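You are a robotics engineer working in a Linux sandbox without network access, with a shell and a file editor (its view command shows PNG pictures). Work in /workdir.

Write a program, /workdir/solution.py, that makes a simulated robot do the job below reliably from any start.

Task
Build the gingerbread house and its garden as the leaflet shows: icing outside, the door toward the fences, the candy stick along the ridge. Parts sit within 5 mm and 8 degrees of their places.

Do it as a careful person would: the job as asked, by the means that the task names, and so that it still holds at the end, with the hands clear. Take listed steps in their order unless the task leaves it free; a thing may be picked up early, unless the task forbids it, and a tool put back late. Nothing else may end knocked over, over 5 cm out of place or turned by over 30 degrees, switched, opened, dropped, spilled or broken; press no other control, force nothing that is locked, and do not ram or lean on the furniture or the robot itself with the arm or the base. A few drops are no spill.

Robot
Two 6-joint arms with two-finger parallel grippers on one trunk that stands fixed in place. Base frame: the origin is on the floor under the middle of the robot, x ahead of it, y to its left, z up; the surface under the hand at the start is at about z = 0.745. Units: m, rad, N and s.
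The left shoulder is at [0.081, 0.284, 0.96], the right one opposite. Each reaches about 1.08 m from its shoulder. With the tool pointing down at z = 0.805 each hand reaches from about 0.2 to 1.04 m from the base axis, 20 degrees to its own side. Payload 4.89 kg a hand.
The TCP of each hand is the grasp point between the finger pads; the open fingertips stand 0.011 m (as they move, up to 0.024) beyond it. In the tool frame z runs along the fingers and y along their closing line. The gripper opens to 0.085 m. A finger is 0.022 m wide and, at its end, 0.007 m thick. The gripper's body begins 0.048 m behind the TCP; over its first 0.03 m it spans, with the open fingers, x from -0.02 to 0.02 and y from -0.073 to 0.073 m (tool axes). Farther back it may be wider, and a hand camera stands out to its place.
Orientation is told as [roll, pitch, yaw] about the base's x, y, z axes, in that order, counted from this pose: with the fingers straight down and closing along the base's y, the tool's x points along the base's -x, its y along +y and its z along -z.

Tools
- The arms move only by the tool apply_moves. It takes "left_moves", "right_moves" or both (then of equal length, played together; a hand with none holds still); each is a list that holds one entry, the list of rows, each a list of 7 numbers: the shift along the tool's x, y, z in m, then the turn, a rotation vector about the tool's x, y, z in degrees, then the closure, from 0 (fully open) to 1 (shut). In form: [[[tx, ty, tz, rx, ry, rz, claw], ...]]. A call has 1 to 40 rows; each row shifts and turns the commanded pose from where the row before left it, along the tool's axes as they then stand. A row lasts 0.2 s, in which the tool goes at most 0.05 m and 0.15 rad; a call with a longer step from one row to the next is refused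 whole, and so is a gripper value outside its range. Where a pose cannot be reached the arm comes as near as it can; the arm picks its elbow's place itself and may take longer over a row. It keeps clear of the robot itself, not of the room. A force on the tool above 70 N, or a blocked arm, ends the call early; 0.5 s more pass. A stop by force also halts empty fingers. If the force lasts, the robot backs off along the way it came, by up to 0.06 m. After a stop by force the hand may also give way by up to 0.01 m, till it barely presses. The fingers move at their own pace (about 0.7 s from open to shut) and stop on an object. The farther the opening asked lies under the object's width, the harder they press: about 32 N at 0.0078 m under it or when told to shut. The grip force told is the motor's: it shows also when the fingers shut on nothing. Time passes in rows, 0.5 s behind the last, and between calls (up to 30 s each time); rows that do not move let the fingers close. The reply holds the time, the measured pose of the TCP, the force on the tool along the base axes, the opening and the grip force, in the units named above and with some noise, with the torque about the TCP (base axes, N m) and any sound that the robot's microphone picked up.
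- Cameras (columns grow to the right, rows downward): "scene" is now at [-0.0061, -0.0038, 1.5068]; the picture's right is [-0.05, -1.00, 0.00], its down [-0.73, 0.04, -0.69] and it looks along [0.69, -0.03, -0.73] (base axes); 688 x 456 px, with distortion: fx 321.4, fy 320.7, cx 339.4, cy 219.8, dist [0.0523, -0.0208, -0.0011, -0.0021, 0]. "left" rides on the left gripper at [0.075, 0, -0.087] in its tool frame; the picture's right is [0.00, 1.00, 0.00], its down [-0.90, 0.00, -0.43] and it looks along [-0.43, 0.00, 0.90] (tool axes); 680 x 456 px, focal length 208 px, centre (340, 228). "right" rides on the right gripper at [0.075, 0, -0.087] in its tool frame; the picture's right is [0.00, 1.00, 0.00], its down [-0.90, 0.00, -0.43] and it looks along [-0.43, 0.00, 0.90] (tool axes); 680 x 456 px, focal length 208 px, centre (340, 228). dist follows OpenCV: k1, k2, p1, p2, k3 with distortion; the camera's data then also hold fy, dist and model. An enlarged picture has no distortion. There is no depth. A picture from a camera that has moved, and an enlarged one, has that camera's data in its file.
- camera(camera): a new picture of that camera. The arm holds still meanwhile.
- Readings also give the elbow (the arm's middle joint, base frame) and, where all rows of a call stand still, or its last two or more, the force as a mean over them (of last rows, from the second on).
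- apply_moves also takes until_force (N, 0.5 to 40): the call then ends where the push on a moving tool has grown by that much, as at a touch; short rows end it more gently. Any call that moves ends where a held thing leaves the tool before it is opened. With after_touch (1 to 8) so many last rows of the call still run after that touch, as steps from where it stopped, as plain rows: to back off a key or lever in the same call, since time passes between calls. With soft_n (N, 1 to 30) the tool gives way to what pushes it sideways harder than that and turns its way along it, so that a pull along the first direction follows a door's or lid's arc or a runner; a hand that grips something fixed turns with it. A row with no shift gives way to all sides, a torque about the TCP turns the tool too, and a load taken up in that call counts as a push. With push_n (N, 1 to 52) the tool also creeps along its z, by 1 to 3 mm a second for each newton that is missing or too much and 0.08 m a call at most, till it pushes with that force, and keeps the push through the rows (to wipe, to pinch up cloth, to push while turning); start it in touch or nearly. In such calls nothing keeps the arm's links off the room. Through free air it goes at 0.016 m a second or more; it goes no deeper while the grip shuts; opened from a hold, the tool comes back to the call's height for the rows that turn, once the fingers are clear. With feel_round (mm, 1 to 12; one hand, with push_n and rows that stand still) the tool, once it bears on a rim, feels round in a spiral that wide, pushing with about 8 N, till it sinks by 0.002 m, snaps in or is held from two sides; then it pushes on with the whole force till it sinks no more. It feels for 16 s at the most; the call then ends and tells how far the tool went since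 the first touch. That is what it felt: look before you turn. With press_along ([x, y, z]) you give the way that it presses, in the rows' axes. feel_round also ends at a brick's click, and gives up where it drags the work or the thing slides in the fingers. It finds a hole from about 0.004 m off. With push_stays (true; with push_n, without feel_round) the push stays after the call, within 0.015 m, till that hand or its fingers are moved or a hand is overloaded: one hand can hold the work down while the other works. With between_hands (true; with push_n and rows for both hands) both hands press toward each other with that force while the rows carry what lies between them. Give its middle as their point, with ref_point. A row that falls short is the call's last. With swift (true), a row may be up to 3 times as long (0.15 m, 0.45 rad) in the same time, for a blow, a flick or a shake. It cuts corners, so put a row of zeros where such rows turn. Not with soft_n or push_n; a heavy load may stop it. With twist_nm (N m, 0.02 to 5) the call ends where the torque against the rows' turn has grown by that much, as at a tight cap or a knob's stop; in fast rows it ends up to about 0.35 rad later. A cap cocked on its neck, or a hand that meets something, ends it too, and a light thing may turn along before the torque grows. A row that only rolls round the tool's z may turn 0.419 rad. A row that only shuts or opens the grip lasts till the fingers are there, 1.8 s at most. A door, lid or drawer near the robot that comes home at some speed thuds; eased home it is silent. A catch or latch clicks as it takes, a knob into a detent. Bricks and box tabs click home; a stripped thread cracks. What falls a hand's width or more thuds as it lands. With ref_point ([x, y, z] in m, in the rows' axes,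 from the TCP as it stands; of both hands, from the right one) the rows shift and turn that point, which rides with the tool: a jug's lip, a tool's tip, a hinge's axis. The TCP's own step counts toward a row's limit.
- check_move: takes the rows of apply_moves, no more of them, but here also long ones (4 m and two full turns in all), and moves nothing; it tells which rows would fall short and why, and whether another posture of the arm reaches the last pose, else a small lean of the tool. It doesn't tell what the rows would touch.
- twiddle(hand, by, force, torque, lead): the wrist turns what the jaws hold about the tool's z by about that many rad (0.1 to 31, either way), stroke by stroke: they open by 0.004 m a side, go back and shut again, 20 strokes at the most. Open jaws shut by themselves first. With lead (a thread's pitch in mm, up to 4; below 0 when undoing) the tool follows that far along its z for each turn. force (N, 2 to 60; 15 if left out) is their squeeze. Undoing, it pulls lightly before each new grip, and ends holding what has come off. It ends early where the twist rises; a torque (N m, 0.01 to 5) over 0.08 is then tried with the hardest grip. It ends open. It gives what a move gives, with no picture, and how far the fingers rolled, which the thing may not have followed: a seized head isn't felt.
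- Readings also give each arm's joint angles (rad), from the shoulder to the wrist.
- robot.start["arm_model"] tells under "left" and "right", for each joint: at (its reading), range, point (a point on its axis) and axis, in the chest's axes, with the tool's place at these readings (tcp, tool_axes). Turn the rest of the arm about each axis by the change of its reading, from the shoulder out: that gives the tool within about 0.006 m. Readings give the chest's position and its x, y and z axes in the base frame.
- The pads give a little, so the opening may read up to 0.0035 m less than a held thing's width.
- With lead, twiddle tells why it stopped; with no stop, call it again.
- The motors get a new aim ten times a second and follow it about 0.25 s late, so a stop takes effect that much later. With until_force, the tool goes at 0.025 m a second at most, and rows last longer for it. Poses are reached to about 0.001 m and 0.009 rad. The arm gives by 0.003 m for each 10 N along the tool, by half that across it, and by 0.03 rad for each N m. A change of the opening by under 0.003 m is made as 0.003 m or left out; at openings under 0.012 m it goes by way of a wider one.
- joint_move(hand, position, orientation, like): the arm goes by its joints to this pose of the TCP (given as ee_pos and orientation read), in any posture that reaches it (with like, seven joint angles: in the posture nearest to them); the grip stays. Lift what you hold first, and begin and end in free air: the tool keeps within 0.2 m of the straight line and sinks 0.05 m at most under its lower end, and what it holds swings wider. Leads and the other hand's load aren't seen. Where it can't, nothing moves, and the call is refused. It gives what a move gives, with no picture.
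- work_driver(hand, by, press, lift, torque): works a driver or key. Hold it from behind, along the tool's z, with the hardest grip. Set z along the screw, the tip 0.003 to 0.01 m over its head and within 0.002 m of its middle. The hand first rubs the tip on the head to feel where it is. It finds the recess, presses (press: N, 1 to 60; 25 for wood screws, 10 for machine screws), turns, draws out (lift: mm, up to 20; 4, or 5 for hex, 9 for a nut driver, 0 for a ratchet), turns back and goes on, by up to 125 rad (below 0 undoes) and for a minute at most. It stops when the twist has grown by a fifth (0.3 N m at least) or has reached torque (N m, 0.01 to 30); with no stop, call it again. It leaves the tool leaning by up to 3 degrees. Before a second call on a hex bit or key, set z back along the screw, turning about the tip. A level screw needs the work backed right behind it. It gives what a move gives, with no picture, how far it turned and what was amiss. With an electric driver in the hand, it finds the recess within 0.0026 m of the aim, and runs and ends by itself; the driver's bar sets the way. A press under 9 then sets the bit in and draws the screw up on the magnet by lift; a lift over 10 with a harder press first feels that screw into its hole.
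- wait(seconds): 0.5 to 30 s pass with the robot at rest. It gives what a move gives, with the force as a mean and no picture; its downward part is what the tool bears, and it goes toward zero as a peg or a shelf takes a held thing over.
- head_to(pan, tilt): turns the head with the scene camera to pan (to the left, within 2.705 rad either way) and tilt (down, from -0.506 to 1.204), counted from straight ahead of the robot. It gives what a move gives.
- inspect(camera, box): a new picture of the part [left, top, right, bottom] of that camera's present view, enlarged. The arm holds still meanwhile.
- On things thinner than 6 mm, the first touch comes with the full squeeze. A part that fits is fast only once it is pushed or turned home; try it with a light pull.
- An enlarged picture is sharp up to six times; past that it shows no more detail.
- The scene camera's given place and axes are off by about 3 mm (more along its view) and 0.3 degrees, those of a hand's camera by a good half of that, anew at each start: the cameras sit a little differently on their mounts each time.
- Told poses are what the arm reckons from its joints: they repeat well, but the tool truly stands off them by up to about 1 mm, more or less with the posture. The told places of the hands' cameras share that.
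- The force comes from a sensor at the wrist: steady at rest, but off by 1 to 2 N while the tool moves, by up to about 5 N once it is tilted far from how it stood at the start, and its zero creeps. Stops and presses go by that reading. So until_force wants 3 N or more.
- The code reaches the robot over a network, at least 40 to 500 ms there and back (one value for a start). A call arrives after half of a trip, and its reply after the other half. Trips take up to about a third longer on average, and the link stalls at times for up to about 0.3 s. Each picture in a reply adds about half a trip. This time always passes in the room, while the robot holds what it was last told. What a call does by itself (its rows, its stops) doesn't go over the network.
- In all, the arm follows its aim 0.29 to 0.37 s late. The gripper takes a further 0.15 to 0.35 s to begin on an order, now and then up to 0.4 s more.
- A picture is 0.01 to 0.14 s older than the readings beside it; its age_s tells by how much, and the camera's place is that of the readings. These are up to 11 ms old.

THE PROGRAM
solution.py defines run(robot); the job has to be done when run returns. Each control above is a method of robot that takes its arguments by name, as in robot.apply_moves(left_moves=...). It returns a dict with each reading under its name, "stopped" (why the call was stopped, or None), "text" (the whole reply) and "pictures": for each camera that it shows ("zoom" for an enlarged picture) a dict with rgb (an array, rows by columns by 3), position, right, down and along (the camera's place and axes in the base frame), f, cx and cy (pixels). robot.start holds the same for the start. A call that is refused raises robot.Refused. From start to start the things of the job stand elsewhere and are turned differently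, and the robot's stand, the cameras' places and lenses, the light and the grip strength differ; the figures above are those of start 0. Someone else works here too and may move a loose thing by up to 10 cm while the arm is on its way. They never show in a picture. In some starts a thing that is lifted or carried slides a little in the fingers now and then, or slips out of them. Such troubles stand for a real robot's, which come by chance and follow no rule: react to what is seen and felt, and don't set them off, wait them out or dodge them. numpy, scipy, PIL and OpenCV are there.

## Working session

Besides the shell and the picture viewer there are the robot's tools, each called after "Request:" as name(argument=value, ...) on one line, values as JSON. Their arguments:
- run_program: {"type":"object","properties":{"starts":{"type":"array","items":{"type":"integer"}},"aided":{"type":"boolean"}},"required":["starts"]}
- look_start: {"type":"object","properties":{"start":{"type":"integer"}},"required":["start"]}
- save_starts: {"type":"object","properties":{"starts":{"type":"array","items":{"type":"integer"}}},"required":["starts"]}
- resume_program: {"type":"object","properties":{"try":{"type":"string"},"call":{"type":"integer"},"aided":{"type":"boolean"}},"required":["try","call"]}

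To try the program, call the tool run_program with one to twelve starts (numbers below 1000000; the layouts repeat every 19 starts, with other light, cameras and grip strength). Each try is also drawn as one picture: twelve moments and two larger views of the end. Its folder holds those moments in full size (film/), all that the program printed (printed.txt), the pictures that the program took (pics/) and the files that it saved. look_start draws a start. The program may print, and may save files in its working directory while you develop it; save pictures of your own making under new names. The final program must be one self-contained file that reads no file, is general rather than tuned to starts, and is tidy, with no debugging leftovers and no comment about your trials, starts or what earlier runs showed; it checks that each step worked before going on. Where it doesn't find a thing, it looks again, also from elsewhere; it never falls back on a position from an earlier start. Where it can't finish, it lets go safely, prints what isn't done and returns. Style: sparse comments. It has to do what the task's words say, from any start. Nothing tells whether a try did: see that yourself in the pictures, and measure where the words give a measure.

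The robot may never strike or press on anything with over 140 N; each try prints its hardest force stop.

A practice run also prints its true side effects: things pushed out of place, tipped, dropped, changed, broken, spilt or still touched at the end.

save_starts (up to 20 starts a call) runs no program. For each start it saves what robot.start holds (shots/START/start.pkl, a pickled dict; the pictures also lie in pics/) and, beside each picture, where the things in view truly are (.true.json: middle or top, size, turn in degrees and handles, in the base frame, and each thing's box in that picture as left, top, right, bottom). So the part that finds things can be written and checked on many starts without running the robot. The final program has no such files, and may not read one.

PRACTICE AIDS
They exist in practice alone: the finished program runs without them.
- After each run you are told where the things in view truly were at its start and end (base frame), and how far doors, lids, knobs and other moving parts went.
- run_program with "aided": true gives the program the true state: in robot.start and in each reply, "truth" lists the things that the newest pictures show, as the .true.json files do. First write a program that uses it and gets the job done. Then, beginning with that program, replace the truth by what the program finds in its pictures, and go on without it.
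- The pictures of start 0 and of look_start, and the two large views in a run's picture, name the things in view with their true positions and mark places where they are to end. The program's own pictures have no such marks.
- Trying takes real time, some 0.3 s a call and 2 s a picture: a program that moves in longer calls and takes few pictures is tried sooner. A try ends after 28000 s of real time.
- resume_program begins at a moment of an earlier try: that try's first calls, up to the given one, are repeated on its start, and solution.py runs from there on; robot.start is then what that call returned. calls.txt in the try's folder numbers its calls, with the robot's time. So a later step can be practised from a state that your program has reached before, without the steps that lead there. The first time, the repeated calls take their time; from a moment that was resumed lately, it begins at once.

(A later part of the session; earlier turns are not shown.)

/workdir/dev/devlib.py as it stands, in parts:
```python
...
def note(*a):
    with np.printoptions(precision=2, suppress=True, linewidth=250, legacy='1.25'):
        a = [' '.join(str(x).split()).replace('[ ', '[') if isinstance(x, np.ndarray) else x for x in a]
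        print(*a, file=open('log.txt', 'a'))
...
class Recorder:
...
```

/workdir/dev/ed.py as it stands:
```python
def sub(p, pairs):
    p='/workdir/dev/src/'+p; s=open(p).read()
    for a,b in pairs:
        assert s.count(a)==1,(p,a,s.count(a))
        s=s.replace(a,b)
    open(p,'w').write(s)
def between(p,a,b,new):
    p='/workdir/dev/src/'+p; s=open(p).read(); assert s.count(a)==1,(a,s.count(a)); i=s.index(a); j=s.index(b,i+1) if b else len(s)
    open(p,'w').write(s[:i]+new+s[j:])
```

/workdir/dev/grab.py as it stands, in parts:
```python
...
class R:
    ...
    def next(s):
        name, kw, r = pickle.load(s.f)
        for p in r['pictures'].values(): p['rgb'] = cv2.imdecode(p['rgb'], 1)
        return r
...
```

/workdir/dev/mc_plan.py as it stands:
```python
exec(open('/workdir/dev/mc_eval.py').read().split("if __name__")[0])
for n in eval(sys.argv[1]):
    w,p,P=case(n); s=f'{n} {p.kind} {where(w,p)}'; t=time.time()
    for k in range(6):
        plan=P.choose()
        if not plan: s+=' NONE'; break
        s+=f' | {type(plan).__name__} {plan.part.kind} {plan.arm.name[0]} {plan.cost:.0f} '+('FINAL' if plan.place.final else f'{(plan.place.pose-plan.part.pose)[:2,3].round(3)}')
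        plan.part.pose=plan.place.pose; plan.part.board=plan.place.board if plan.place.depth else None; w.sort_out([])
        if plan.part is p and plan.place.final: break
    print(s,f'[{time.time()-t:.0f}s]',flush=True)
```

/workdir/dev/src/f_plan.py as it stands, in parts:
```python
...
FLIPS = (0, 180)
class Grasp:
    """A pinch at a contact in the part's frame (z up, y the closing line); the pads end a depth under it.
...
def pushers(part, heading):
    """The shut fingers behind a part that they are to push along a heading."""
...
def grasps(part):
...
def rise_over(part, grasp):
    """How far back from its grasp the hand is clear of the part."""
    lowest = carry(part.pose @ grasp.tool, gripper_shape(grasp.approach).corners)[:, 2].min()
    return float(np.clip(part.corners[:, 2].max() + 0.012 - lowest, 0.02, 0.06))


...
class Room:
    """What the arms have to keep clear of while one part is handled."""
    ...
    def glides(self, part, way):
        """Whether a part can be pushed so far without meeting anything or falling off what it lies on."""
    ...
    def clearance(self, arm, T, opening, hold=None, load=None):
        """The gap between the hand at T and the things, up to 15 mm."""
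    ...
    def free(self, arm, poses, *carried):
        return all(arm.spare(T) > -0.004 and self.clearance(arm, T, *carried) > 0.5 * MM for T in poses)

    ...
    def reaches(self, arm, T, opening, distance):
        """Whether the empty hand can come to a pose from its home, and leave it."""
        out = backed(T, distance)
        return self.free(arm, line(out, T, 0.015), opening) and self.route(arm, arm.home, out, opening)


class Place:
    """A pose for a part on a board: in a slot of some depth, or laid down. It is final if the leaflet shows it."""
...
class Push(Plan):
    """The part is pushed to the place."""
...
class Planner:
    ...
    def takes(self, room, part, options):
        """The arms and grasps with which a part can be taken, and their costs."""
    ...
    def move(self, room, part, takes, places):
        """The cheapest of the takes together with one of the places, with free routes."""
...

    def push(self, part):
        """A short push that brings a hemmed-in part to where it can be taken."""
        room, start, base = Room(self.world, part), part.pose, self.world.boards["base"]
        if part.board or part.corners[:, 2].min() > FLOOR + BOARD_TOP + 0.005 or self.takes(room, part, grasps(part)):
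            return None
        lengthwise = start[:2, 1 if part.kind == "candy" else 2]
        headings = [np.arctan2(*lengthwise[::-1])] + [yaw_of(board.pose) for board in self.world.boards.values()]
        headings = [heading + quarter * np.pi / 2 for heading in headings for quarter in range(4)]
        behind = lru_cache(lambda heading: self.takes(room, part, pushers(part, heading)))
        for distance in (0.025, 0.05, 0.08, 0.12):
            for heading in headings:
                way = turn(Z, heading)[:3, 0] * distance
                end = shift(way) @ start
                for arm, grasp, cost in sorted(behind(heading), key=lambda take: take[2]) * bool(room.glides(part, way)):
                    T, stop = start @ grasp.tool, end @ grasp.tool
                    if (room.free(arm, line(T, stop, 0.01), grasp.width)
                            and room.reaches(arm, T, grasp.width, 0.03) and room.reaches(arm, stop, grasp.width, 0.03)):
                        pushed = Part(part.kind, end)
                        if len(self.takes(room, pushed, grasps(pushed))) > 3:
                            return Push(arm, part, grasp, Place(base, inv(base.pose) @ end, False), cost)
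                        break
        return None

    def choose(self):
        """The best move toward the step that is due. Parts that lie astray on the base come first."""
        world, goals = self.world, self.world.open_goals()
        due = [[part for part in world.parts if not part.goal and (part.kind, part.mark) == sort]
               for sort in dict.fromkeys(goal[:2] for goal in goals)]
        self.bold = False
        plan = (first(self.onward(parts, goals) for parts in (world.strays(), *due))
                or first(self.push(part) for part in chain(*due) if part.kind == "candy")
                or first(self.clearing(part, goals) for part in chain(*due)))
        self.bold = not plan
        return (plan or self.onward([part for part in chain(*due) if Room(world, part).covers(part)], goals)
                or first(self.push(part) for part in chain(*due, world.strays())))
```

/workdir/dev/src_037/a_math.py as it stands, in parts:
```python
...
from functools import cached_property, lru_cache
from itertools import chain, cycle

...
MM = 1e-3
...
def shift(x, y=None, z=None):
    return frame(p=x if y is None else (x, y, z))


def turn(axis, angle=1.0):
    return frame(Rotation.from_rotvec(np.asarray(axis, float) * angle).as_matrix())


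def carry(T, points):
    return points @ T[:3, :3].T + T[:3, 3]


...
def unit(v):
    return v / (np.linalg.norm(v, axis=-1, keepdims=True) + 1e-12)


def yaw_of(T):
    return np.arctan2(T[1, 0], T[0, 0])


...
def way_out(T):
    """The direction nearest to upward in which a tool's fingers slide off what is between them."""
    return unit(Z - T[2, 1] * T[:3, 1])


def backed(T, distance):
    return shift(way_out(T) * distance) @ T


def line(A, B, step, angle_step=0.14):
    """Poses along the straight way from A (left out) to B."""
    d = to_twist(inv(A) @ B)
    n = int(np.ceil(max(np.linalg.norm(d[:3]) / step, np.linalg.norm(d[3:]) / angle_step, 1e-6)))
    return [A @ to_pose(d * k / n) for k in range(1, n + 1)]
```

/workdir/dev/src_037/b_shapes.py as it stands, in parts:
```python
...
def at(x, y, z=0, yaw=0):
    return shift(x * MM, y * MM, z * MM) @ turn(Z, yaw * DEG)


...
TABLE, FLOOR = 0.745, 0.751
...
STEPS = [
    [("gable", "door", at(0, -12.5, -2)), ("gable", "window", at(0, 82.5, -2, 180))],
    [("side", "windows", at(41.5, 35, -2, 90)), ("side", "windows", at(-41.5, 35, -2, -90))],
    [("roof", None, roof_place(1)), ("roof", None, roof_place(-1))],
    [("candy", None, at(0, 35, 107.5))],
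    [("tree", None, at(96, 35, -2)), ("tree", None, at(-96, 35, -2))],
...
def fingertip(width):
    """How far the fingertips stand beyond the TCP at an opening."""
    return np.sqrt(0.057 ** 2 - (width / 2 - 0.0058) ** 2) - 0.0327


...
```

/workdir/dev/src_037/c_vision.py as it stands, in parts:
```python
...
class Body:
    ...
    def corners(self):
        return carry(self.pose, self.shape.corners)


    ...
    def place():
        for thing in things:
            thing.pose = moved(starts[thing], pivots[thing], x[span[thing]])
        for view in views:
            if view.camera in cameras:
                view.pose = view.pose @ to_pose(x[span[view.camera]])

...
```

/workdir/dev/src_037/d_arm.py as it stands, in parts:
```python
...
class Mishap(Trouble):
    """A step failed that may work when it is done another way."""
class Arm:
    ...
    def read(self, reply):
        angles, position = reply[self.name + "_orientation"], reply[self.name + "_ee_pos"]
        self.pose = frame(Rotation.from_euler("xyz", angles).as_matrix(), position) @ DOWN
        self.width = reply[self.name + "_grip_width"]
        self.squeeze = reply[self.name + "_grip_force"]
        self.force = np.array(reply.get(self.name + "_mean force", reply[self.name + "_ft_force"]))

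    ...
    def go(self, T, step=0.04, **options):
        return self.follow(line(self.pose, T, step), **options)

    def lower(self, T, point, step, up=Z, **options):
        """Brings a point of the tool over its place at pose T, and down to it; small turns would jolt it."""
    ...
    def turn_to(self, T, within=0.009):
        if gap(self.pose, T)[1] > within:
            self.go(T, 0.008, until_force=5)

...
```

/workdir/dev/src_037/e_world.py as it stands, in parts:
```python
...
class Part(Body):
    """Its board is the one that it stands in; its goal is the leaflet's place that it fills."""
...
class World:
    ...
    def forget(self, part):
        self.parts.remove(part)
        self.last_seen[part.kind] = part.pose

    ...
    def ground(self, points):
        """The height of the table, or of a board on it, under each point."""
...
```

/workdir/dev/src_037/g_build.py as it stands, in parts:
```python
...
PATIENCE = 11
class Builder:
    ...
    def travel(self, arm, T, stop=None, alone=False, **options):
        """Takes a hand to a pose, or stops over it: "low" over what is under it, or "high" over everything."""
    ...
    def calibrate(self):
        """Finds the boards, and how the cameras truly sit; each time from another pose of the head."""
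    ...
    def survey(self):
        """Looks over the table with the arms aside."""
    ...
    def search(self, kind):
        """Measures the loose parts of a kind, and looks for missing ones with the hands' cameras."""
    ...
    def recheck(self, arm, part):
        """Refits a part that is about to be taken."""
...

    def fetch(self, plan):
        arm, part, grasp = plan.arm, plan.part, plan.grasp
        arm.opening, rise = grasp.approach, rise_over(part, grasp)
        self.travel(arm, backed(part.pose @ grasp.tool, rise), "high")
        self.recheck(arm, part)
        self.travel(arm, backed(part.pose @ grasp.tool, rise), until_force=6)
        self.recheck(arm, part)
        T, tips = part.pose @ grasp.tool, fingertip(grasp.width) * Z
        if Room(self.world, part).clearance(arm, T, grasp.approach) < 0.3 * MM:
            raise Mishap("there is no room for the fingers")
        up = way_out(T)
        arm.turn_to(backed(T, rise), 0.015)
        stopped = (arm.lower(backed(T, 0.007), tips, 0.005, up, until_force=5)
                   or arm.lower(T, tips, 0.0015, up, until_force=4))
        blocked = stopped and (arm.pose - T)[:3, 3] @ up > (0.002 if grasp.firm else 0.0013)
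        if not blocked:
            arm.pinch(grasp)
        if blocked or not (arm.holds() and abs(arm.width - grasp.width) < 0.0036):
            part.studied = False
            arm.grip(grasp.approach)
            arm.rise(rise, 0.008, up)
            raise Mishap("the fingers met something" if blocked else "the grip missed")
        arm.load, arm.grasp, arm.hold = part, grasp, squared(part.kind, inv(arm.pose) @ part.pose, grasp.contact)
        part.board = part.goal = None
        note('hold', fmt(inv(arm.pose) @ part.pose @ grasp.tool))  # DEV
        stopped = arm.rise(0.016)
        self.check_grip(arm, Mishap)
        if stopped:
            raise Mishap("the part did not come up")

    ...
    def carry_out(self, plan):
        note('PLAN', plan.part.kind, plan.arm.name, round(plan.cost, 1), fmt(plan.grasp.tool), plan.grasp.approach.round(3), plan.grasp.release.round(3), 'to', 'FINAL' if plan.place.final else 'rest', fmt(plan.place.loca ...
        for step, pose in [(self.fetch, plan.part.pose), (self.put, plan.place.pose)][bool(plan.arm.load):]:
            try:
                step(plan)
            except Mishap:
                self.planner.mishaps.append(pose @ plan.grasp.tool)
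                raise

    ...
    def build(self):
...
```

```bash
cd /workdir; cat > /tmp/t5.py <<'EOF'
exec(open('/workdir/dev/ed.py').read())
between('f_plan.py','    def push(self, part):','    def choose(self):','''    def stroke(self, room, part, takes, way):
        """The cheapest of the takes that has a free way for pushing the part so far."""
        base, end = self.world.boards["base"], shift(way) @ part.pose
        for arm, grasp, cost in sorted(takes, key=lambda take: take[2]):
            ends = part.pose @ grasp.tool, end @ grasp.tool
            if (room.free(arm, line(*ends, 0.01)[::-1], grasp.width)
                    and all(room.reaches(arm, T, grasp.width, 0.03) for T in ends)):
                return Push(arm, part, grasp, Place(base, inv(base.pose) @ end, False), cost)
        return None

    def push(self, part):
        """A short push that brings a hemmed-in part to where it can be taken."""
        room = Room(self.world, part)
        if part.board or part.corners[:, 2].min() > FLOOR + 0.015 or self.takes(room, part, grasps(part)):
            return None
        x, y = part.pose[:2, 1 if part.kind == "candy" else 2]
        headings = np.add.outer([np.arctan2(y, x), *(yaw_of(board.pose) for board in self.world.boards.values())],
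                                np.arange(4) * np.pi / 2).ravel()
        behind = lru_cache(lambda heading: self.takes(room, part, pushers(part, heading)))
        for distance, heading in product((0.025, 0.05, 0.08, 0.12), headings):
            way = turn(Z, heading)[:3, 0] * distance
            plan = room.glides(part, way) and self.stroke(room, part, behind(heading), way)
            pushed = Part(part.kind, shift(way) @ part.pose)
            if plan and len(self.takes(room, pushed, grasps(pushed))) > 3:
                return plan
        return None

''')
sub('a_math.py',[('import chain, cycle','import chain, cycle, product')])
between('g_build.py','    def fetch(self, plan):','        if not blocked:\n            arm.pinch','''    def approach(self, plan):
        """Brings the fingers down at a part; tells whether something was in their way."""
        arm, part, grasp = plan.arm, plan.part, plan.grasp
        arm.opening, rise = grasp.approach, rise_over(part, grasp)
        self.travel(arm, backed(part.pose @ grasp.tool, rise), "high")
        self.recheck(arm, part)
        self.travel(arm, backed(part.pose @ grasp.tool, rise), until_force=6)
        self.recheck(arm, part)
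        T, tips = part.pose @ grasp.tool, fingertip(grasp.width) * Z
        if Room(self.world, part).clearance(arm, T, grasp.approach) < 0.3 * MM:
            raise Mishap("there is no room for the fingers")
        up = way_out(T)
        arm.turn_to(backed(T, rise), 0.015)
        stopped = (arm.lower(backed(T, 0.007), tips, 0.005, up, until_force=5)
                   or arm.lower(T, tips, 0.0015, up, until_force=4))
        return stopped and (arm.pose - T)[:3, 3] @ up > (0.002 if grasp.firm else 0.0013)

    def push(self, plan):
        """Pushes a part along; where it has got to is then looked for anew."""
        arm, part, way = plan.arm, plan.part, (plan.place.pose - plan.part.pose)[:3, 3]
        rise, start = rise_over(part, plan.grasp), part.middle
        blocked = self.approach(plan)
        if not blocked:
            blocked = arm.go(shift(way + unit(way) * 0.005) @ arm.pose, 0.003, until_force=4)
            arm.go(shift(unit(way) * -0.004) @ arm.pose, 0.002)
            note('pushed', start / MM, way / MM, blocked)  # DEV
        arm.rise(rise, 0.008, way_out(arm.pose))
        self.world.forget(part)
        if blocked:
            raise Mishap("the fingers met something")

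    def fetch(self, plan):
        arm, part, grasp = plan.arm, plan.part, plan.grasp
        blocked = self.approach(plan)
''')
sub('g_build.py',[
('            arm.rise(rise, 0.008, up)\n','            arm.rise(rise_over(part, grasp), 0.008, way_out(arm.pose))\n'),
('''        rise, start = rise_over(part, plan.grasp), part.middle
        blocked''','''        blocked'''),
("note('pushed', start / MM,","note('pushed', part.middle / MM,"),
('        arm.rise(rise, 0.008, way_out(arm.pose))\n        self.world.forget(part)','        arm.rise(rise_over(part, plan.grasp), 0.008, way_out(arm.pose))\n        self.world.forget(part)'),
('''        for step, pose in [(self.fetch, plan.part.pose), (self.put, plan.place.pose)][bool(plan.arm.load):]:
''','''        steps = [(self.fetch, plan.part.pose), (self.put, plan.place.pose)][bool(plan.arm.load):]
        for step, pose in [(self.push, plan.part.pose)] if isinstance(plan, Push) else steps:
'''),
])
EOF
python3 /tmp/t5.py; python3 dev/final.py
cat > dev/pushtest.py <<'EOF'


STEPS[:] = [[("candy", None, at(0, -60, 16))]]
def _run(robot):
    b = Builder(Recorder(robot)); b.calibrate(); b.survey(); w, P = b.world, b.planner
    k0 = int(abs(robot.start['left_ee_pos'][0]) * 1e5) % 4
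    spots = [('tray', -130, 10, 180), ('base', 0, 105, 90), ('tray', 20, -135, 270), ('base', 0, -105, 270), ('base', 130, 0, 0), ('base', -130, 0, 180), ('tray', -120, 40, 0)]
    done = 0
    for name, x, y, out in spots[k0:] + spots[:k0]:
        if done >= 3: break
        try:
            b.survey(); b.search('candy')
            c = next(p for p in w.parts if p.kind == 'candy'); board = w.boards[name]; room = Room(w, c)
            z = 6 if x == -120 else 0
            places = [Place(board, at(x, y, z, out) @ at(26 - 6 * (x == -120), 0, 0, f), False) for f in FLIPS]
            if (w.ground(carry(places[0].pose, c.shape.corners)) > places[0].pose[2, 3] - 0.004).any(): continue
            plan = P.move(room, c, P.takes(room, c, grasps(c)), places)
            if not plan: continue
            note('SETUP', name, x, y); b.carry_out(plan)
            h = yaw_of(board.pose @ at(0, 0, 0, out + 180)); c.goal = c.board = None
            gs = [Grasp(inv(c.pose) @ shift(c.middle) @ turn(Z, h) @ at(-6 - 14, 0, 0, 90), (3, 3, 0, 3), 0, f, 2, 0, False) for f in FLIPS]
            plan = P.stroke(room, c, P.takes(room, c, gs), turn(Z, h)[:3, 0] * 0.018)
            if plan:
                with suppress(Mishap): b.push(plan)
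            done += 1
        except Trouble as t:
            note('TROUBLE in setup', t)
        b.patience = PATIENCE; b.most = 0; P.mishaps = []; P.cleared = []; note('RECOVER'); b.build()
EOF
sh dev/mk.sh dev/pushtest.py; export OMP_NUM_THREADS=1 OPENBLAS_NUM_THREADS=1; time (timeout 200 python3 dev/mc_plan.py "[80, 113, 375, 305,515,16]" > /tmp/p1.txt 2>&1 & timeout 200 python3 dev/mc_plan.py "[349,350,452,475,147]" > /tmp/p2.txt 2>&1; wait); cat /tmp/p1.txt /tmp/p2.txt
```

```text
2099 lines
80 candy tray [-137.  104.    0.] axis [-0.  1. -0.] | Plan candy r 15 FINAL [10s]
113 candy tray [-136.   16.   -0.] axis [-0. -1.  0.] | Push candy r 3 [-0.12 -0.01] | Plan candy l 13 FINAL [140s]
349 candy tray [-137.   89.    0.] axis [ 0.  1. -0.] | Push candy r 3 [ 0.03 -0.  ] | Plan candy r 13 FINAL [31s]
350 candy tray [-141.   47.    0.] axis [-0.08  1.   -0.  ] | Push candy r 4 [0.05 0.  ] | Plan candy r 10 FINAL [88s]
452 candy tray [-137.   77.   -0.] axis [-0.03  1.   -0.  ] | Push candy r 3 [0.05 0.  ] | Plan candy r 6 FINAL [68s]
real	3m20.019s
user	6m32.322s
sys	0m0.182s
```

Request:
run_program(starts=[137,126,129,132])

```text
start 137: the program ran to its end; ended at 675 s after 323 calls; force stops 0; side effects: none; picture: runs/038_start137/film.png
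truly, at the start (base frame, m): slotted house base middle [0.591, -0.052, 0.753], turned 89.0 degrees; door gable middle [0.688, 0.314, 0.802], turned -88.0 degrees; window gable middle [0.753, 0.316, 0.802], turned -88.0 degrees; gingerbread side middle [0.623, 0.312, 0.778], turned -88.0 degrees; gingerbread side middle [0.558, 0.31, 0.778], turned -88.0 degrees; gingerbread tree middle [0.758, 0.181, 0.79], turned -88.0 degrees; gingerbread tree middle [0.693, 0.179, 0.79], turned -88.0 degrees; red lollipop middle [0.58, 0.195, 0.763], turned 39.0 degrees; red lollipop middle [0.604, 0.112, 0.756], turned 95.0 degrees; gingerbread man middle [0.628, 0.177, 0.784], turned -88.0 degrees; gingerbread fence middle [0.56, -0.295, 0.769], turned -88.0 degrees; gingerbread fence middle [0.563, -0.4, 0.769], turned -88.0 degrees; gingerbread roof middle [0.695, -0.274, 0.761], turned -88.0 degrees; gingerbread roof middle [0.697, -0.378, 0.761], turned -88.0 degrees; candy stick middle [0.699, -0.454, 0.765], turned -88.0 degrees; gable board middle [0.655, 0.263, 0.753], turned -88.0 degrees
truly, at the end (base frame, m): slotted house base middle [0.591, -0.052, 0.753], turned 89.0 degrees; door gable middle [0.688, 0.314, 0.802], turned -88.0 degrees; window gable middle [0.753, 0.316, 0.802], turned -88.0 degrees; gingerbread side middle [0.623, 0.312, 0.778], turned -88.0 degrees; gingerbread side middle [0.558, 0.31, 0.778], turned -88.0 degrees; gingerbread tree middle [0.758, 0.181, 0.79], turned -88.0 degrees; gingerbread tree middle [0.693, 0.179, 0.79], turned -88.0 degrees; red lollipop middle [0.58, 0.195, 0.763], turned 39.0 degrees; red lollipop middle [0.604, 0.112, 0.756], turned 95.0 degrees; gingerbread man middle [0.628, 0.177, 0.784], turned -88.0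 degrees; gingerbread fence middle [0.562, -0.295, 0.769], turned -88.0 degrees; gingerbread fence middle [0.565, -0.4, 0.769], turned -88.0 degrees; gingerbread roof middle [0.696, -0.273, 0.761], turned -88.0 degrees; gingerbread roof middle [0.699, -0.378, 0.761], turned -88.0 degrees; candy stick middle [0.651, -0.054, 0.767], turned 88.0 degrees; roof board middle [0.654, -0.353, 0.755], turned -88.0 degrees

start 126: the program ran to its end; ended at 1004 s after 445 calls; force stops 0; side effects: none; picture: runs/038_start126/film.png
truly, at the start (base frame, m): slotted house base middle [0.725, -0.107, 0.753], turned -177.0 degrees; door gable middle [0.734, 0.257, 0.802], turned -88.0 degrees; window gable middle [0.799, 0.259, 0.802], turned -88.0 degrees; gingerbread side middle [0.669, 0.255, 0.778], turned -88.0 degrees; gingerbread side middle [0.604, 0.252, 0.778], turned -88.0 degrees; gingerbread tree middle [0.804, 0.124, 0.79], turned -88.0 degrees; gingerbread tree middle [0.739, 0.122, 0.79], turned -88.0 degrees; red lollipop middle [0.557, 0.132, 0.756], turned -173.0 degrees; red lollipop middle [0.58, 0.054, 0.756], turned -59.0 degrees; gingerbread man middle [0.674, 0.12, 0.784], turned -88.0 degrees; gingerbread fence middle [0.654, -0.317, 0.769], turned -90.0 degrees; gingerbread fence middle [0.654, -0.422, 0.769], turned -90.0 degrees; gingerbread roof middle [0.789, -0.299, 0.761], turned -90.0 degrees; gingerbread roof middle [0.789, -0.404, 0.761], turned -90.0 degrees; candy stick middle [0.789, -0.48, 0.765], turned -90.0 degrees; gable board middle [0.701, 0.206, 0.753], turned -88.0 degrees
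truly, at the end (base frame, m): slotted house base middle [0.725, -0.107, 0.753], turned -177.0 degrees; door gable middle [0.734, 0.257, 0.802], turned -88.0 degrees; window gable middle [0.799, 0.259, 0.802], turned -88.0 degrees; gingerbread side middle [0.669, 0.255, 0.778], turned -88.0 degrees; gingerbread side middle [0.604, 0.252, 0.778], turned -88.0 degrees; gingerbread tree middle [0.804, 0.124, 0.79], turned -88.0 degrees; gingerbread tree middle [0.739, 0.122, 0.79], turned -88.0 degrees; red lollipop middle [0.557, 0.132, 0.756], turned -173.0 degrees; red lollipop middle [0.58, 0.054, 0.756], turned -59.0 degrees; gingerbread man middle [0.674, 0.12, 0.784], turned -88.0 degrees; gingerbread fence middle [0.655, -0.318, 0.769], turned -90.0 degrees; gingerbread fence middle [0.655, -0.423, 0.769], turned -90.0 degrees; gingerbread roof middle [0.79, -0.3, 0.761], turned -90.0 degrees; gingerbread roof middle [0.79, -0.404, 0.761], turned -90.0 degrees; candy stick middle [0.722, -0.047, 0.767], turned 2.0 degrees; roof board middle [0.745, -0.378, 0.755], turned -90.0 degrees
Looking again: the fingers met something.
Looking again: there is no room for the fingers.
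Looking again: the fingers met something.

start 129: the program ran to its end; ended at 1162 s after 550 calls; force stops 0; side effects: none; picture: runs/038_start129/film.png
truly, at the start (base frame, m): slotted house base middle [0.701, -0.057, 0.753], turned 3.0 degrees; door gable middle [0.704, 0.312, 0.802], turned -89.0 degrees; window gable middle [0.769, 0.314, 0.802], turned -89.0 degrees; gingerbread side middle [0.639, 0.311, 0.778], turned -89.0 degrees; gingerbread side middle [0.574, 0.309, 0.778], turned -89.0 degrees; gingerbread tree middle [0.772, 0.179, 0.79], turned -89.0 degrees; gingerbread tree middle [0.707, 0.177, 0.79], turned -89.0 degrees; red lollipop middle [0.493, 0.123, 0.756], turned -6.0 degrees; red lollipop middle [0.553, 0.161, 0.762], turned -7.0 degrees; gingerbread man middle [0.642, 0.176, 0.784], turned -89.0 degrees; gingerbread fence middle [0.585, -0.277, 0.769], turned -98.0 degrees; gingerbread fence middle [0.571, -0.381, 0.769], turned -98.0 degrees; gingerbread roof middle [0.721, -0.277, 0.761], turned -98.0 degrees; gingerbread roof middle [0.708, -0.381, 0.761], turned -98.0 degrees; candy stick middle [0.697, -0.457, 0.765], turned -98.0 degrees; gable board middle [0.67, 0.261, 0.753], turned -89.0 degrees
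truly, at the end (base frame, m): slotted house base middle [0.702, -0.057, 0.753], turned 3.0 degrees; door gable middle [0.704, 0.312, 0.802], turned -89.0 degrees; window gable middle [0.769, 0.314, 0.802], turned -89.0 degrees; gingerbread side middle [0.639, 0.311, 0.778], turned -89.0 degrees; gingerbread side middle [0.574, 0.309, 0.778], turned -89.0 degrees; gingerbread tree middle [0.772, 0.179, 0.79], turned -89.0 degrees; gingerbread tree middle [0.707, 0.177, 0.79], turned -89.0 degrees; red lollipop middle [0.493, 0.123, 0.756], turned -6.0 degrees; red lollipop middle [0.553, 0.161, 0.762], turned -7.0 degrees; gingerbread man middle [0.642, 0.176, 0.784], turned -89.0 degrees; gingerbread fence middle [0.586, -0.278, 0.769], turned -98.0 degrees; gingerbread fence middle [0.572, -0.382, 0.769], turned -98.0 degrees; gingerbread roof middle [0.722, -0.278, 0.761], turned -97.0 degrees; gingerbread roof middle [0.708, -0.382, 0.761], turned -98.0 degrees; candy stick middle [0.705, -0.116, 0.767], turned 3.0 degrees; roof board middle [0.667, -0.349, 0.755], turned -98.0 degrees
Looking again: there is no room for the fingers.
Looking again: there is no room for the fingers.
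Looking again: a candy slipped out of the fingers.

start 132: the program ran to its end; ended at 780 s after 393 calls; force stops 0; side effects: none; picture: runs/038_start132/film.png
truly, at the start (base frame, m): slotted house base middle [0.687, -0.016, 0.753], turned -89.0 degrees; door gable middle [0.677, 0.355, 0.802], turned -87.0 degrees; window gable middle [0.742, 0.358, 0.802], turned -87.0 degrees; gingerbread side middle [0.612, 0.351, 0.778], turned -87.0 degrees; gingerbread side middle [0.548, 0.347, 0.778], turned -87.0 degrees; gingerbread tree middle [0.75, 0.224, 0.79], turned -87.0 degrees; gingerbread tree middle [0.685, 0.22, 0.79], turned -87.0 degrees; red lollipop middle [0.501, 0.246, 0.756], turned 150.0 degrees; red lollipop middle [0.593, 0.174, 0.758], turned 7.0 degrees; gingerbread man middle [0.62, 0.216, 0.784], turned -87.0 degrees; gingerbread fence middle [0.525, -0.256, 0.769], turned -84.0 degrees; gingerbread fence middle [0.535, -0.36, 0.769], turned -84.0 degrees; gingerbread roof middle [0.657, -0.225, 0.761], turned -84.0 degrees; gingerbread roof middle [0.644, -0.332, 0.761], turned -88.0 degrees; candy stick middle [0.675, -0.405, 0.765], turned -84.0 degrees; gable board middle [0.645, 0.303, 0.753], turned -87.0 degrees
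truly, at the end (base frame, m): slotted house base middle [0.687, -0.016, 0.753], turned -89.0 degrees; door gable middle [0.677, 0.355, 0.802], turned -87.0 degrees; window gable middle [0.742, 0.358, 0.802], turned -87.0 degrees; gingerbread side middle [0.612, 0.351, 0.778], turned -87.0 degrees; gingerbread side middle [0.548, 0.347, 0.778], turned -87.0 degrees; gingerbread tree middle [0.75, 0.224, 0.79], turned -87.0 degrees; gingerbread tree middle [0.685, 0.22, 0.79], turned -87.0 degrees; red lollipop middle [0.501, 0.246, 0.756], turned 150.0 degrees; red lollipop middle [0.593, 0.174, 0.758], turned 7.0 degrees; gingerbread man middle [0.62, 0.216, 0.784], turned -87.0 degrees; gingerbread fence middle [0.525, -0.256, 0.769], turned -84.0 degrees; gingerbread fence middle [0.535, -0.361, 0.769], turned -84.0 degrees; gingerbread roof middle [0.657, -0.225, 0.761], turned -84.0 degrees; gingerbread roof middle [0.644, -0.332, 0.761], turned -88.0 degrees; candy stick middle [0.627, -0.017, 0.767], turned 92.0 degrees; roof board middle [0.62, -0.307, 0.755], turned -84.0 degrees
Looking again: there is no room for the fingers.
```

```bash
cd /workdir; for r in 137 126 129 132; do echo "== $r"; grep -E "^(SETUP|RECOVER|PLAN|pushed|TROUBLE|study|END|hold)" runs/038_start$r/log.txt | cut -c1-150; done
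```

```text
== 137
SETUP tray 20 -135
PLAN candy right 0.5 [0. 0. 21.3 127.28 -127.28 -0. ] 0.024 0.02 to rest [20. -161. 0. -0. -0. -90.] lean [0, 0]
hold [0.28 0.21 -0.43 -0.34 0.05 0. ]
pushed [493.35 -377.8 749.84] [17.99 0.49 -0. ] False
RECOVER
study candy [513.07 -377.42 750.34] [0. -0. 1.] 0.67 0.79 446
PLAN candy right 3.4 [-1.65 71.01 23.94 -0. -160. 0.02] 0.003 0.003 to rest [-406.99 65.6 -0.74 0.03 -0.02 -86.96] lean [20, 20]
pushed [513.28 -377.63 749.95] [2.2 -79.97 0. ] False
study candy [512.71 -460.09 750.3 ] [0. -0. 1.] 0.89 0.81 444
PLAN candy right 9.1 [0. -40. 21.3 127.28 -127.28 -0. ] 0.024 0.02 to FINAL [0. -60. 16. 0. 0. 0.] lean [0, 0]
hold [-0.22 0.15 -0.27 0.11 0.21 0.01]
SETUP base 0 -105
PLAN candy left 0.9 [0. 0. 21.3 127.28 -127.28 -0. ] 0.024 0.02 to rest [-0. -131. 0. -0. -0. -90.] lean [0, 0]
hold [-0.38 -0.05 -0.79 0.14 -0.01 -0.29]
pushed [723.3 -56.16 751.7 ] [-17.99 0.46 0. ] True
RECOVER
study candy [719.11 -59.71 751.66] [0. 0. 1.] 0.82 0.79 427
PLAN candy left 1.2 [0. 0. 21.3 127.28 -127.28 -0. ] 0.018 0.02 to FINAL [0. -60. 16. 0. 0. 0.] lean [0, 0]
hold [0.51 0.42 0.7 0.05 0.47 0.12]
SETUP base -130 0
PLAN candy left 10.6 [0. -40. 21.3 127.28 -127.28 -0. ] 0.024 0.02 to rest [-156. 0. 0. 0. 0. 180.] lean [0, 0]
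hold [-0.12 0.16 0.44 0.09 -0.12 0.19]
RECOVER
PLAN candy left 9.2 [0. -30. 21.3 127.28 -127.28 -0. ] 0.018 0.02 to FINAL [0. -60. 16. 0. 0. 180.] lean [0, 0]
hold [0.31 0.45 0.84 0.01 -0.15 0.07]
END real 1561 cpu 222
== 126
SETUP tray 20 -135
PLAN candy right 0.6 [0. 0. 21.3 127.28 -127.28 -0. ] 0.024 0.02 to rest [20. -161. 0. -0. -0. -90.] lean [0, 0]
hold [0.21 0.1 -0.4 0.11 0.08 -0.05]
pushed [583.7 -397.84 750.24] [18. 0.04 0. ] True
RECOVER
study candy [601.49 -398.26 751.41] [0.01 -0. 1. ] 0.88 0.78 469
PLAN candy right 2.1 [1.22 71.02 23.94 -0.01 -160.3 0.04] 0.003 0.003 to rest [141.74 363.47 0.24 -0.43 0.09 177.27] lean [20, 20]
pushed [602.68 -397.52 750.23] [0.31 -80. 0. ] True
TROUBLE the fingers met something
study candy [599.5 -441.85 751.8 ] [0. -0. 1.] 0.77 0.69 465
PLAN candy right 1.4 [-0.08 71.01 21.63 127.17 127.17 0.21] 0.003 0.003 to rest [143.1 376.98 0.64 -0.29 0.06 178.92] lean [0, 0]
TROUBLE there is no room for the fingers
PLAN candy right 2.8 [-3.08 70.91 21.72 -0. 179.79 0.5 ] 0.003 0.003 to rest [142.62 373.4 -1.66 -0.29 -0.46 178.48] lean [0, 0]
pushed [600.18 -434.81 750.43] [1.25 -49.98 0. ] False
study candy [601.52 -488.03 751.56] [0. -0. 1.] 0.86 0.77 465
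PLAN candy right 8.6 [0. -40. 21.3 127.28 -127.28 -0. ] 0.024 0.02 to FINAL [0. -60. 16. 0. 0. 0.] lean [0, 0]
hold [0.19 -0.12 0.55 0.1 -0.45 -0.33]
SETUP base 0 -105
PLAN candy left 0.9 [0. 0. 21.3 127.28 -127.28 -0. ] 0.024 0.02 to rest [-0. -131. 0. -0. -0. -90.] lean [1, 0]
hold [0.34 0.3 -0.1 0.12 0.02 -0.09]
pushed [716.94 23.07 751.72] [0.94 -17.98 0. ] False
RECOVER
study candy [719.53 3.31 750.87] [0.02 -0. 1. ] 0.92 0.79 441
PLAN candy left 2.8 [-1.28 -70.7 24.21 176.39 0.26 30.84] 0.003 0.003 to rest [119.45 -111.42 -0.09 0.59 -0.87 -89.99] lean [20, 20]
pushed [718.28 2.87 751.32] [-119.84 -6.19 0. ] True
TROUBLE the fingers met something
study candy [692.63 2.16 750.52] [-0. -0.01 1. ] 0.88 0.78 443
PLAN candy left 2.2 [-1.12 -71.07 23.92 0.04 160.55 0.2 ] 0.003 0.003 to rest [106.33 -110.51 -0.46 -0.57 -0.32 -89.17] lean [20, 20]
pushed [691.57 1.59 751.57] [-79.83 -5.27 0. ] False
study candy [615.69 -1.45 750.64] [0.01 -0. 1. ] 0.91 0.81 445
PLAN candy left 9.5 [0. 40. 21.3 127.28 -127.28 -0. ] 0.024 0.02 to FINAL [0. -60. 16. 0. 0. 0.] lean [1, 0]
hold [-0.04 -0.21 0.17 0.18 0.1 0.19]
SETUP base 130 0
PLAN candy left 0.8 [0. 0. 21.3 127.28 -127.28 -0. ] 0.024 0.02 to rest [156. 0. 0. 0. 0. 0.] lean [0, 0]
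hold [0.43 0.14 0.48 0.02 -0.04 -0.46]
pushed [568.62 -115.18 750.84] [17.98 0.91 0. ] True
RECOVER
study candy [586.18 -114.47 750.58] [0.02 -0. 1. ] 0.87 0.81 453
PLAN candy left 1.8 [3.94 -70.98 24.03 177.47 -0.02 -29.72] 0.003 0.003 to rest [138.12 -80.65 -0.44 -1.49 0.12 179.57] lean [20, 20]
pushed [585.68 -115.18 751.23] [-3.52 79.92 0. ] False
study candy [581.87 -38.11 750. ] [0. -0. 1.] 0.88 0.8 449
PLAN candy left 11.6 [0. 43.16 22.32 119.27 -119.27 15.7 ] 0.024 0.02 to FINAL [0. -60. 16. 0. 0. 180.] lean [15, 15]
hold [-0.01 0.02 -0.26 0.28 -0.13 -0.05]
END real 2755 cpu 1016
== 129
SETUP tray -130 10
PLAN candy right 0.5 [0. 0. 21.3 127.28 -127.28 -0. ] 0.024 0.02 to rest [-156. 10. 0. 0. 0. 180.] lean [0, 0]
hold [-1.02 -0.09 0.38 -0.11 0.13 0.15]
pushed [697.19 -195.73 751.2 ] [-2.34 -17.85 0. ] True
RECOVER
study candy [695.77 -207.9 751.08] [-0.01 -0.01 1. ] 0.89 0.8 425
PLAN candy right 2.2 [-4.41 71.47 24.05 -15.28 159.73 3.1 ] 0.003 0.003 to rest [10.02 -150.34 0.14 0.06 -0.5 79.01] lean [20, 20]
pushed [695.89 -206.96 750.61] [24.96 1.5 0. ] False
study candy [722.71 -208.49 750.84] [-0.01 0. 1. ] 0.89 0.78 420
PLAN candy right 1.4 [-7.83 70.85 24.02 -16.62 159.18 3.35] 0.003 0.003 to rest [36.87 -152.55 -0.09 -0.28 -0.18 78.03] lean [20, 20]
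pushed [722.84 -207.33 750.5 ] [24.96 1.5 0. ] False
study candy [749.13 -207.81 753.63] [-0.01 0. 1. ] 0.84 0.79 419
PLAN candy right 1.8 [0. 0. 21.3 127.28 -127.28 -0. ] 0.018 0.02 to FINAL [0. -60. 16. 0. 0. 0.] lean [1, 0]
TROUBLE there is no room for the fingers
PLAN candy right 5.8 [0. 0. 22.7 127.28 127.28 0. ] 0.018 0.02 to FINAL [0. -60. 16. 0. 0. 0.] lean [0, 0]
hold [-0.3 0. 0.26 0.12 0.1 0.39]
SETUP base 0 105
PLAN candy left 0.7 [0. 0. 21.3 127.28 -127.28 -0. ] 0.024 0.02 to rest [0. 131. 0. 0. 0. 90.] lean [1, 0]
hold [0.44 -0.13 0.24 0.12 -0.15 0.15]
TROUBLE in setup a candy slipped out of the fingers
RECOVER
study candy [705.46 -116.53 766.94] [0.02 0. 1. ] 0.82 0.8 432
SETUP tray 20 -135
PLAN candy left 1.2 [0. 0. 21.3 127.28 -127.28 -0. ] 0.024 0.02 to rest [20. -161. 0. -0. -0. -90.] lean [1, 0]
hold [-0.33 -0.22 -0.09 0.15 -0.42 -0.15]
pushed [505.5 -347.25 750.09] [17.84 -2.38 0. ] True
RECOVER
study candy [524.01 -349.16 752.04] [0. -0. 1.] 0.56 0.81 432
PLAN candy right 2.6 [1.27 71.09 23.9 -0.04 -160.18 0.24] 0.003 0.003 to rest [-210.06 -359.6 1.19 0.16 0.16 -10.94] lean [20, 20]
pushed [524.78 -349.55 750.58] [-10.45 -79.31 -0. ] False
study candy [513.77 -424.05 751.53] [-0. -0. 1.] 0.87 0.8 452
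PLAN candy right 2.7 [1.35 71.01 23.94 -0.01 -159.99 0.03] 0.003 0.003 to rest [-214.41 -379.73 0.69 -0.01 -0.02 -11.13] lean [20, 20]
pushed [514.38 -424. 751.25] [-3.35 -24.77 0. ] False
study candy [510.49 -450.29 751.87] [0. -0. 1.] 0.78 0.75 447
PLAN candy right 5.3 [0. 24. 21.3 127.28 -127.28 -0. ] 0.024 0.02 to FINAL [0. -60. 16. 0. 0. 0.] lean [0, 0]
TROUBLE there is no room for the fingers
PLAN candy right 6.7 [0. 28. 21.3 127.28 127.28 0. ] 0.024 0.02 to FINAL [0. -60. 16. 0. 0. 0.] lean [0, 0]
hold [-0.05 -0.14 0.3 0.19 -0.12 -0.02]
TROUBLE a candy slipped out of the fingers
study candy [670.13 -183.87 750.85] [-0. 0. 1.] 0.87 0.81 427
PLAN candy left 3.0 [0. -4. 21.3 127.28 -127.28 -0. ] 0.018 0.02 to FINAL [0. -60. 16. 0. 0. 0.] lean [0, 0]
hold [-0.21 0.46 -0.14 0.42 -0.07 -0.16]
SETUP base 0 -105
PLAN candy left 0.8 [0. 0. 21.3 127.28 -127.28 -0. ] 0.024 0.02 to rest [-0. -131. 0. -0. -0. -90.] lean [0, 0]
hold [-0.52 0.19 -0.54 -0.1 -0.04 0.12]
pushed [708.54 -187.72 751.35] [-1.06 17.97 0. ] False
RECOVER
study candy [707.77 -168.31 751.04] [-0.01 0. 1. ] 0.87 0.78 420
PLAN candy left 4.9 [1.58 71.99 24.05 -15.02 -159.35 -3.16] 0.003 0.003 to rest [77.92 -126.68 0.1 -0.34 -0.22 89.96] lean [20, 20]
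pushed [707.23 -168.39 750.96] [79.33 -10.36 -0. ] False
study candy [757.24 -165.38 750.92] [-0. -0. 1.] 0.84 0.78 417
PLAN candy left 2.2 [1.35 70.95 23.99 0.04 -160. -0.24] 0.003 0.003 to rest [99.28 -110.78 -0.13 -0.13 -0.16 91.09] lean [20, 20]
pushed [757.21 -165.33 750.63] [49.85 3.91 0. ] False
study candy [803.87 -165.09 752.24] [0.01 0. 1. ] 0.85 0.81 415
PLAN candy right 13.6 [0. -44. 22.7 127.28 127.28 0. ] 0.024 0.02 to FINAL [0. -60. 16. 0. 0. 180.] lean [0, 0]
hold [0.05 0.03 0.25 0.11 -0.33 0.26]
END real 2736 cpu 739
== 132
SETUP tray 20 -135
PLAN candy right 0.4 [0. 0. 21.3 127.28 -127.28 -0. ] 0.024 0.02 to rest [20. -161. 0. -0. -0. -90.] lean [0, 0]
hold [-0.87 0.09 0.36 0.15 -0.17 0.38]
pushed [461.88 -343.53 750.6 ] [17.91 1.77 0. ] True
RECOVER
study candy [477.63 -343.32 750.6 ] [0.03 0. 1. ] 0.83 0.83 472
PLAN candy left 2.3 [0.66 71.01 23.97 -0. -161.65 0.02] 0.003 0.003 to rest [401.89 -211.85 -0.24 -1.35 1.26 93.95] lean [20, 20]
pushed [478.17 -340.15 750.1 ] [7.53 -79.65 0. ] False
study candy [483.3 -417.5 750.4] [0. 0. 1.] 0.88 0.81 464
PLAN candy right 1.4 [4.28 70.97 23.99 0.03 -160.16 -0.15] 0.003 0.003 to rest [421.32 -211.77 -0.43 -0.22 0.02 94.12] lean [20, 20]
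pushed [484. -417.94 750.57] [2.42 -24.88 0. ] False
study candy [485.53 -439.69 750.63] [-0. 0. 1.] 0.89 0.81 462
PLAN candy right 6.4 [0. -26. 21.3 127.28 -127.28 -0. ] 0.024 0.02 to FINAL [0. -60. 16. 0. 0. 0.] lean [0, 0]
hold [-0.04 -0.33 -0.89 0.01 -0.02 0.33]
SETUP base 0 -105
PLAN candy left 0.8 [0. 0. 21.3 127.28 -127.28 -0. ] 0.024 0.02 to rest [-0. -131. 0. -0. -0. -90.] lean [0, 0]
hold [-0.04 0.37 0.3 -0.13 0.53 0.23]
pushed [555.69 -17.91 751.13] [17.99 0.45 0. ] True
RECOVER
study candy [561.94 -18.87 750.57] [0. 0. 1.] 0.86 0.81 443
PLAN candy left 2.0 [0. 0. 21.3 127.28 -127.28 -0. ] 0.018 0.02 to FINAL [0. -60. 16. 0. 0. 0.] lean [0, 0]
hold [-0.28 0.53 0.01 0.12 -0.22 -0.28]
SETUP base -130 0
PLAN candy left 0.8 [0. 0. 21.3 127.28 -127.28 -0. ] 0.024 0.02 to rest [-156. 0. 0. 0. 0. 180.] lean [0, 0]
hold [-0.15 -0.05 0.18 0.23 0. 0.1 ]
pushed [682.59 139.91 751.41] [0.44 -17.99 0. ] True
RECOVER
study candy [683.21 121.65 751.1 ] [-0.01 -0. 1. ] 0.89 0.8 443
PLAN candy left 2.1 [-1.35 -71.17 23.85 -176.94 0.09 -31.19] 0.003 0.003 to rest [-137.54 -80.09 0.06 -0.01 -0.53 179.98] lean [20, 20]
pushed [684.07 121.27 751.46] [-79.98 -1.98 0. ] False
study candy [608.56 121.26 751.94] [0.01 -0. 1. ] 0.85 0.84 450
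PLAN candy left 10.4 [0. 40. 21.3 127.28 -127.28 -0. ] 0.024 0.02 to FINAL [0. -60. 16. 0. 0. 0.] lean [1, 0]
TROUBLE there is no room for the fingers
PLAN candy left 11.7 [-0. 36.84 22.32 -119.27 119.27 15.7 ] 0.024 0.02 to FINAL [0. -60. 16. 0. 0. 0.] lean [15, 15]
hold [0.25 0.45 -0.05 0.35 -0.03 -0.12]
END real 2055 cpu 492
```

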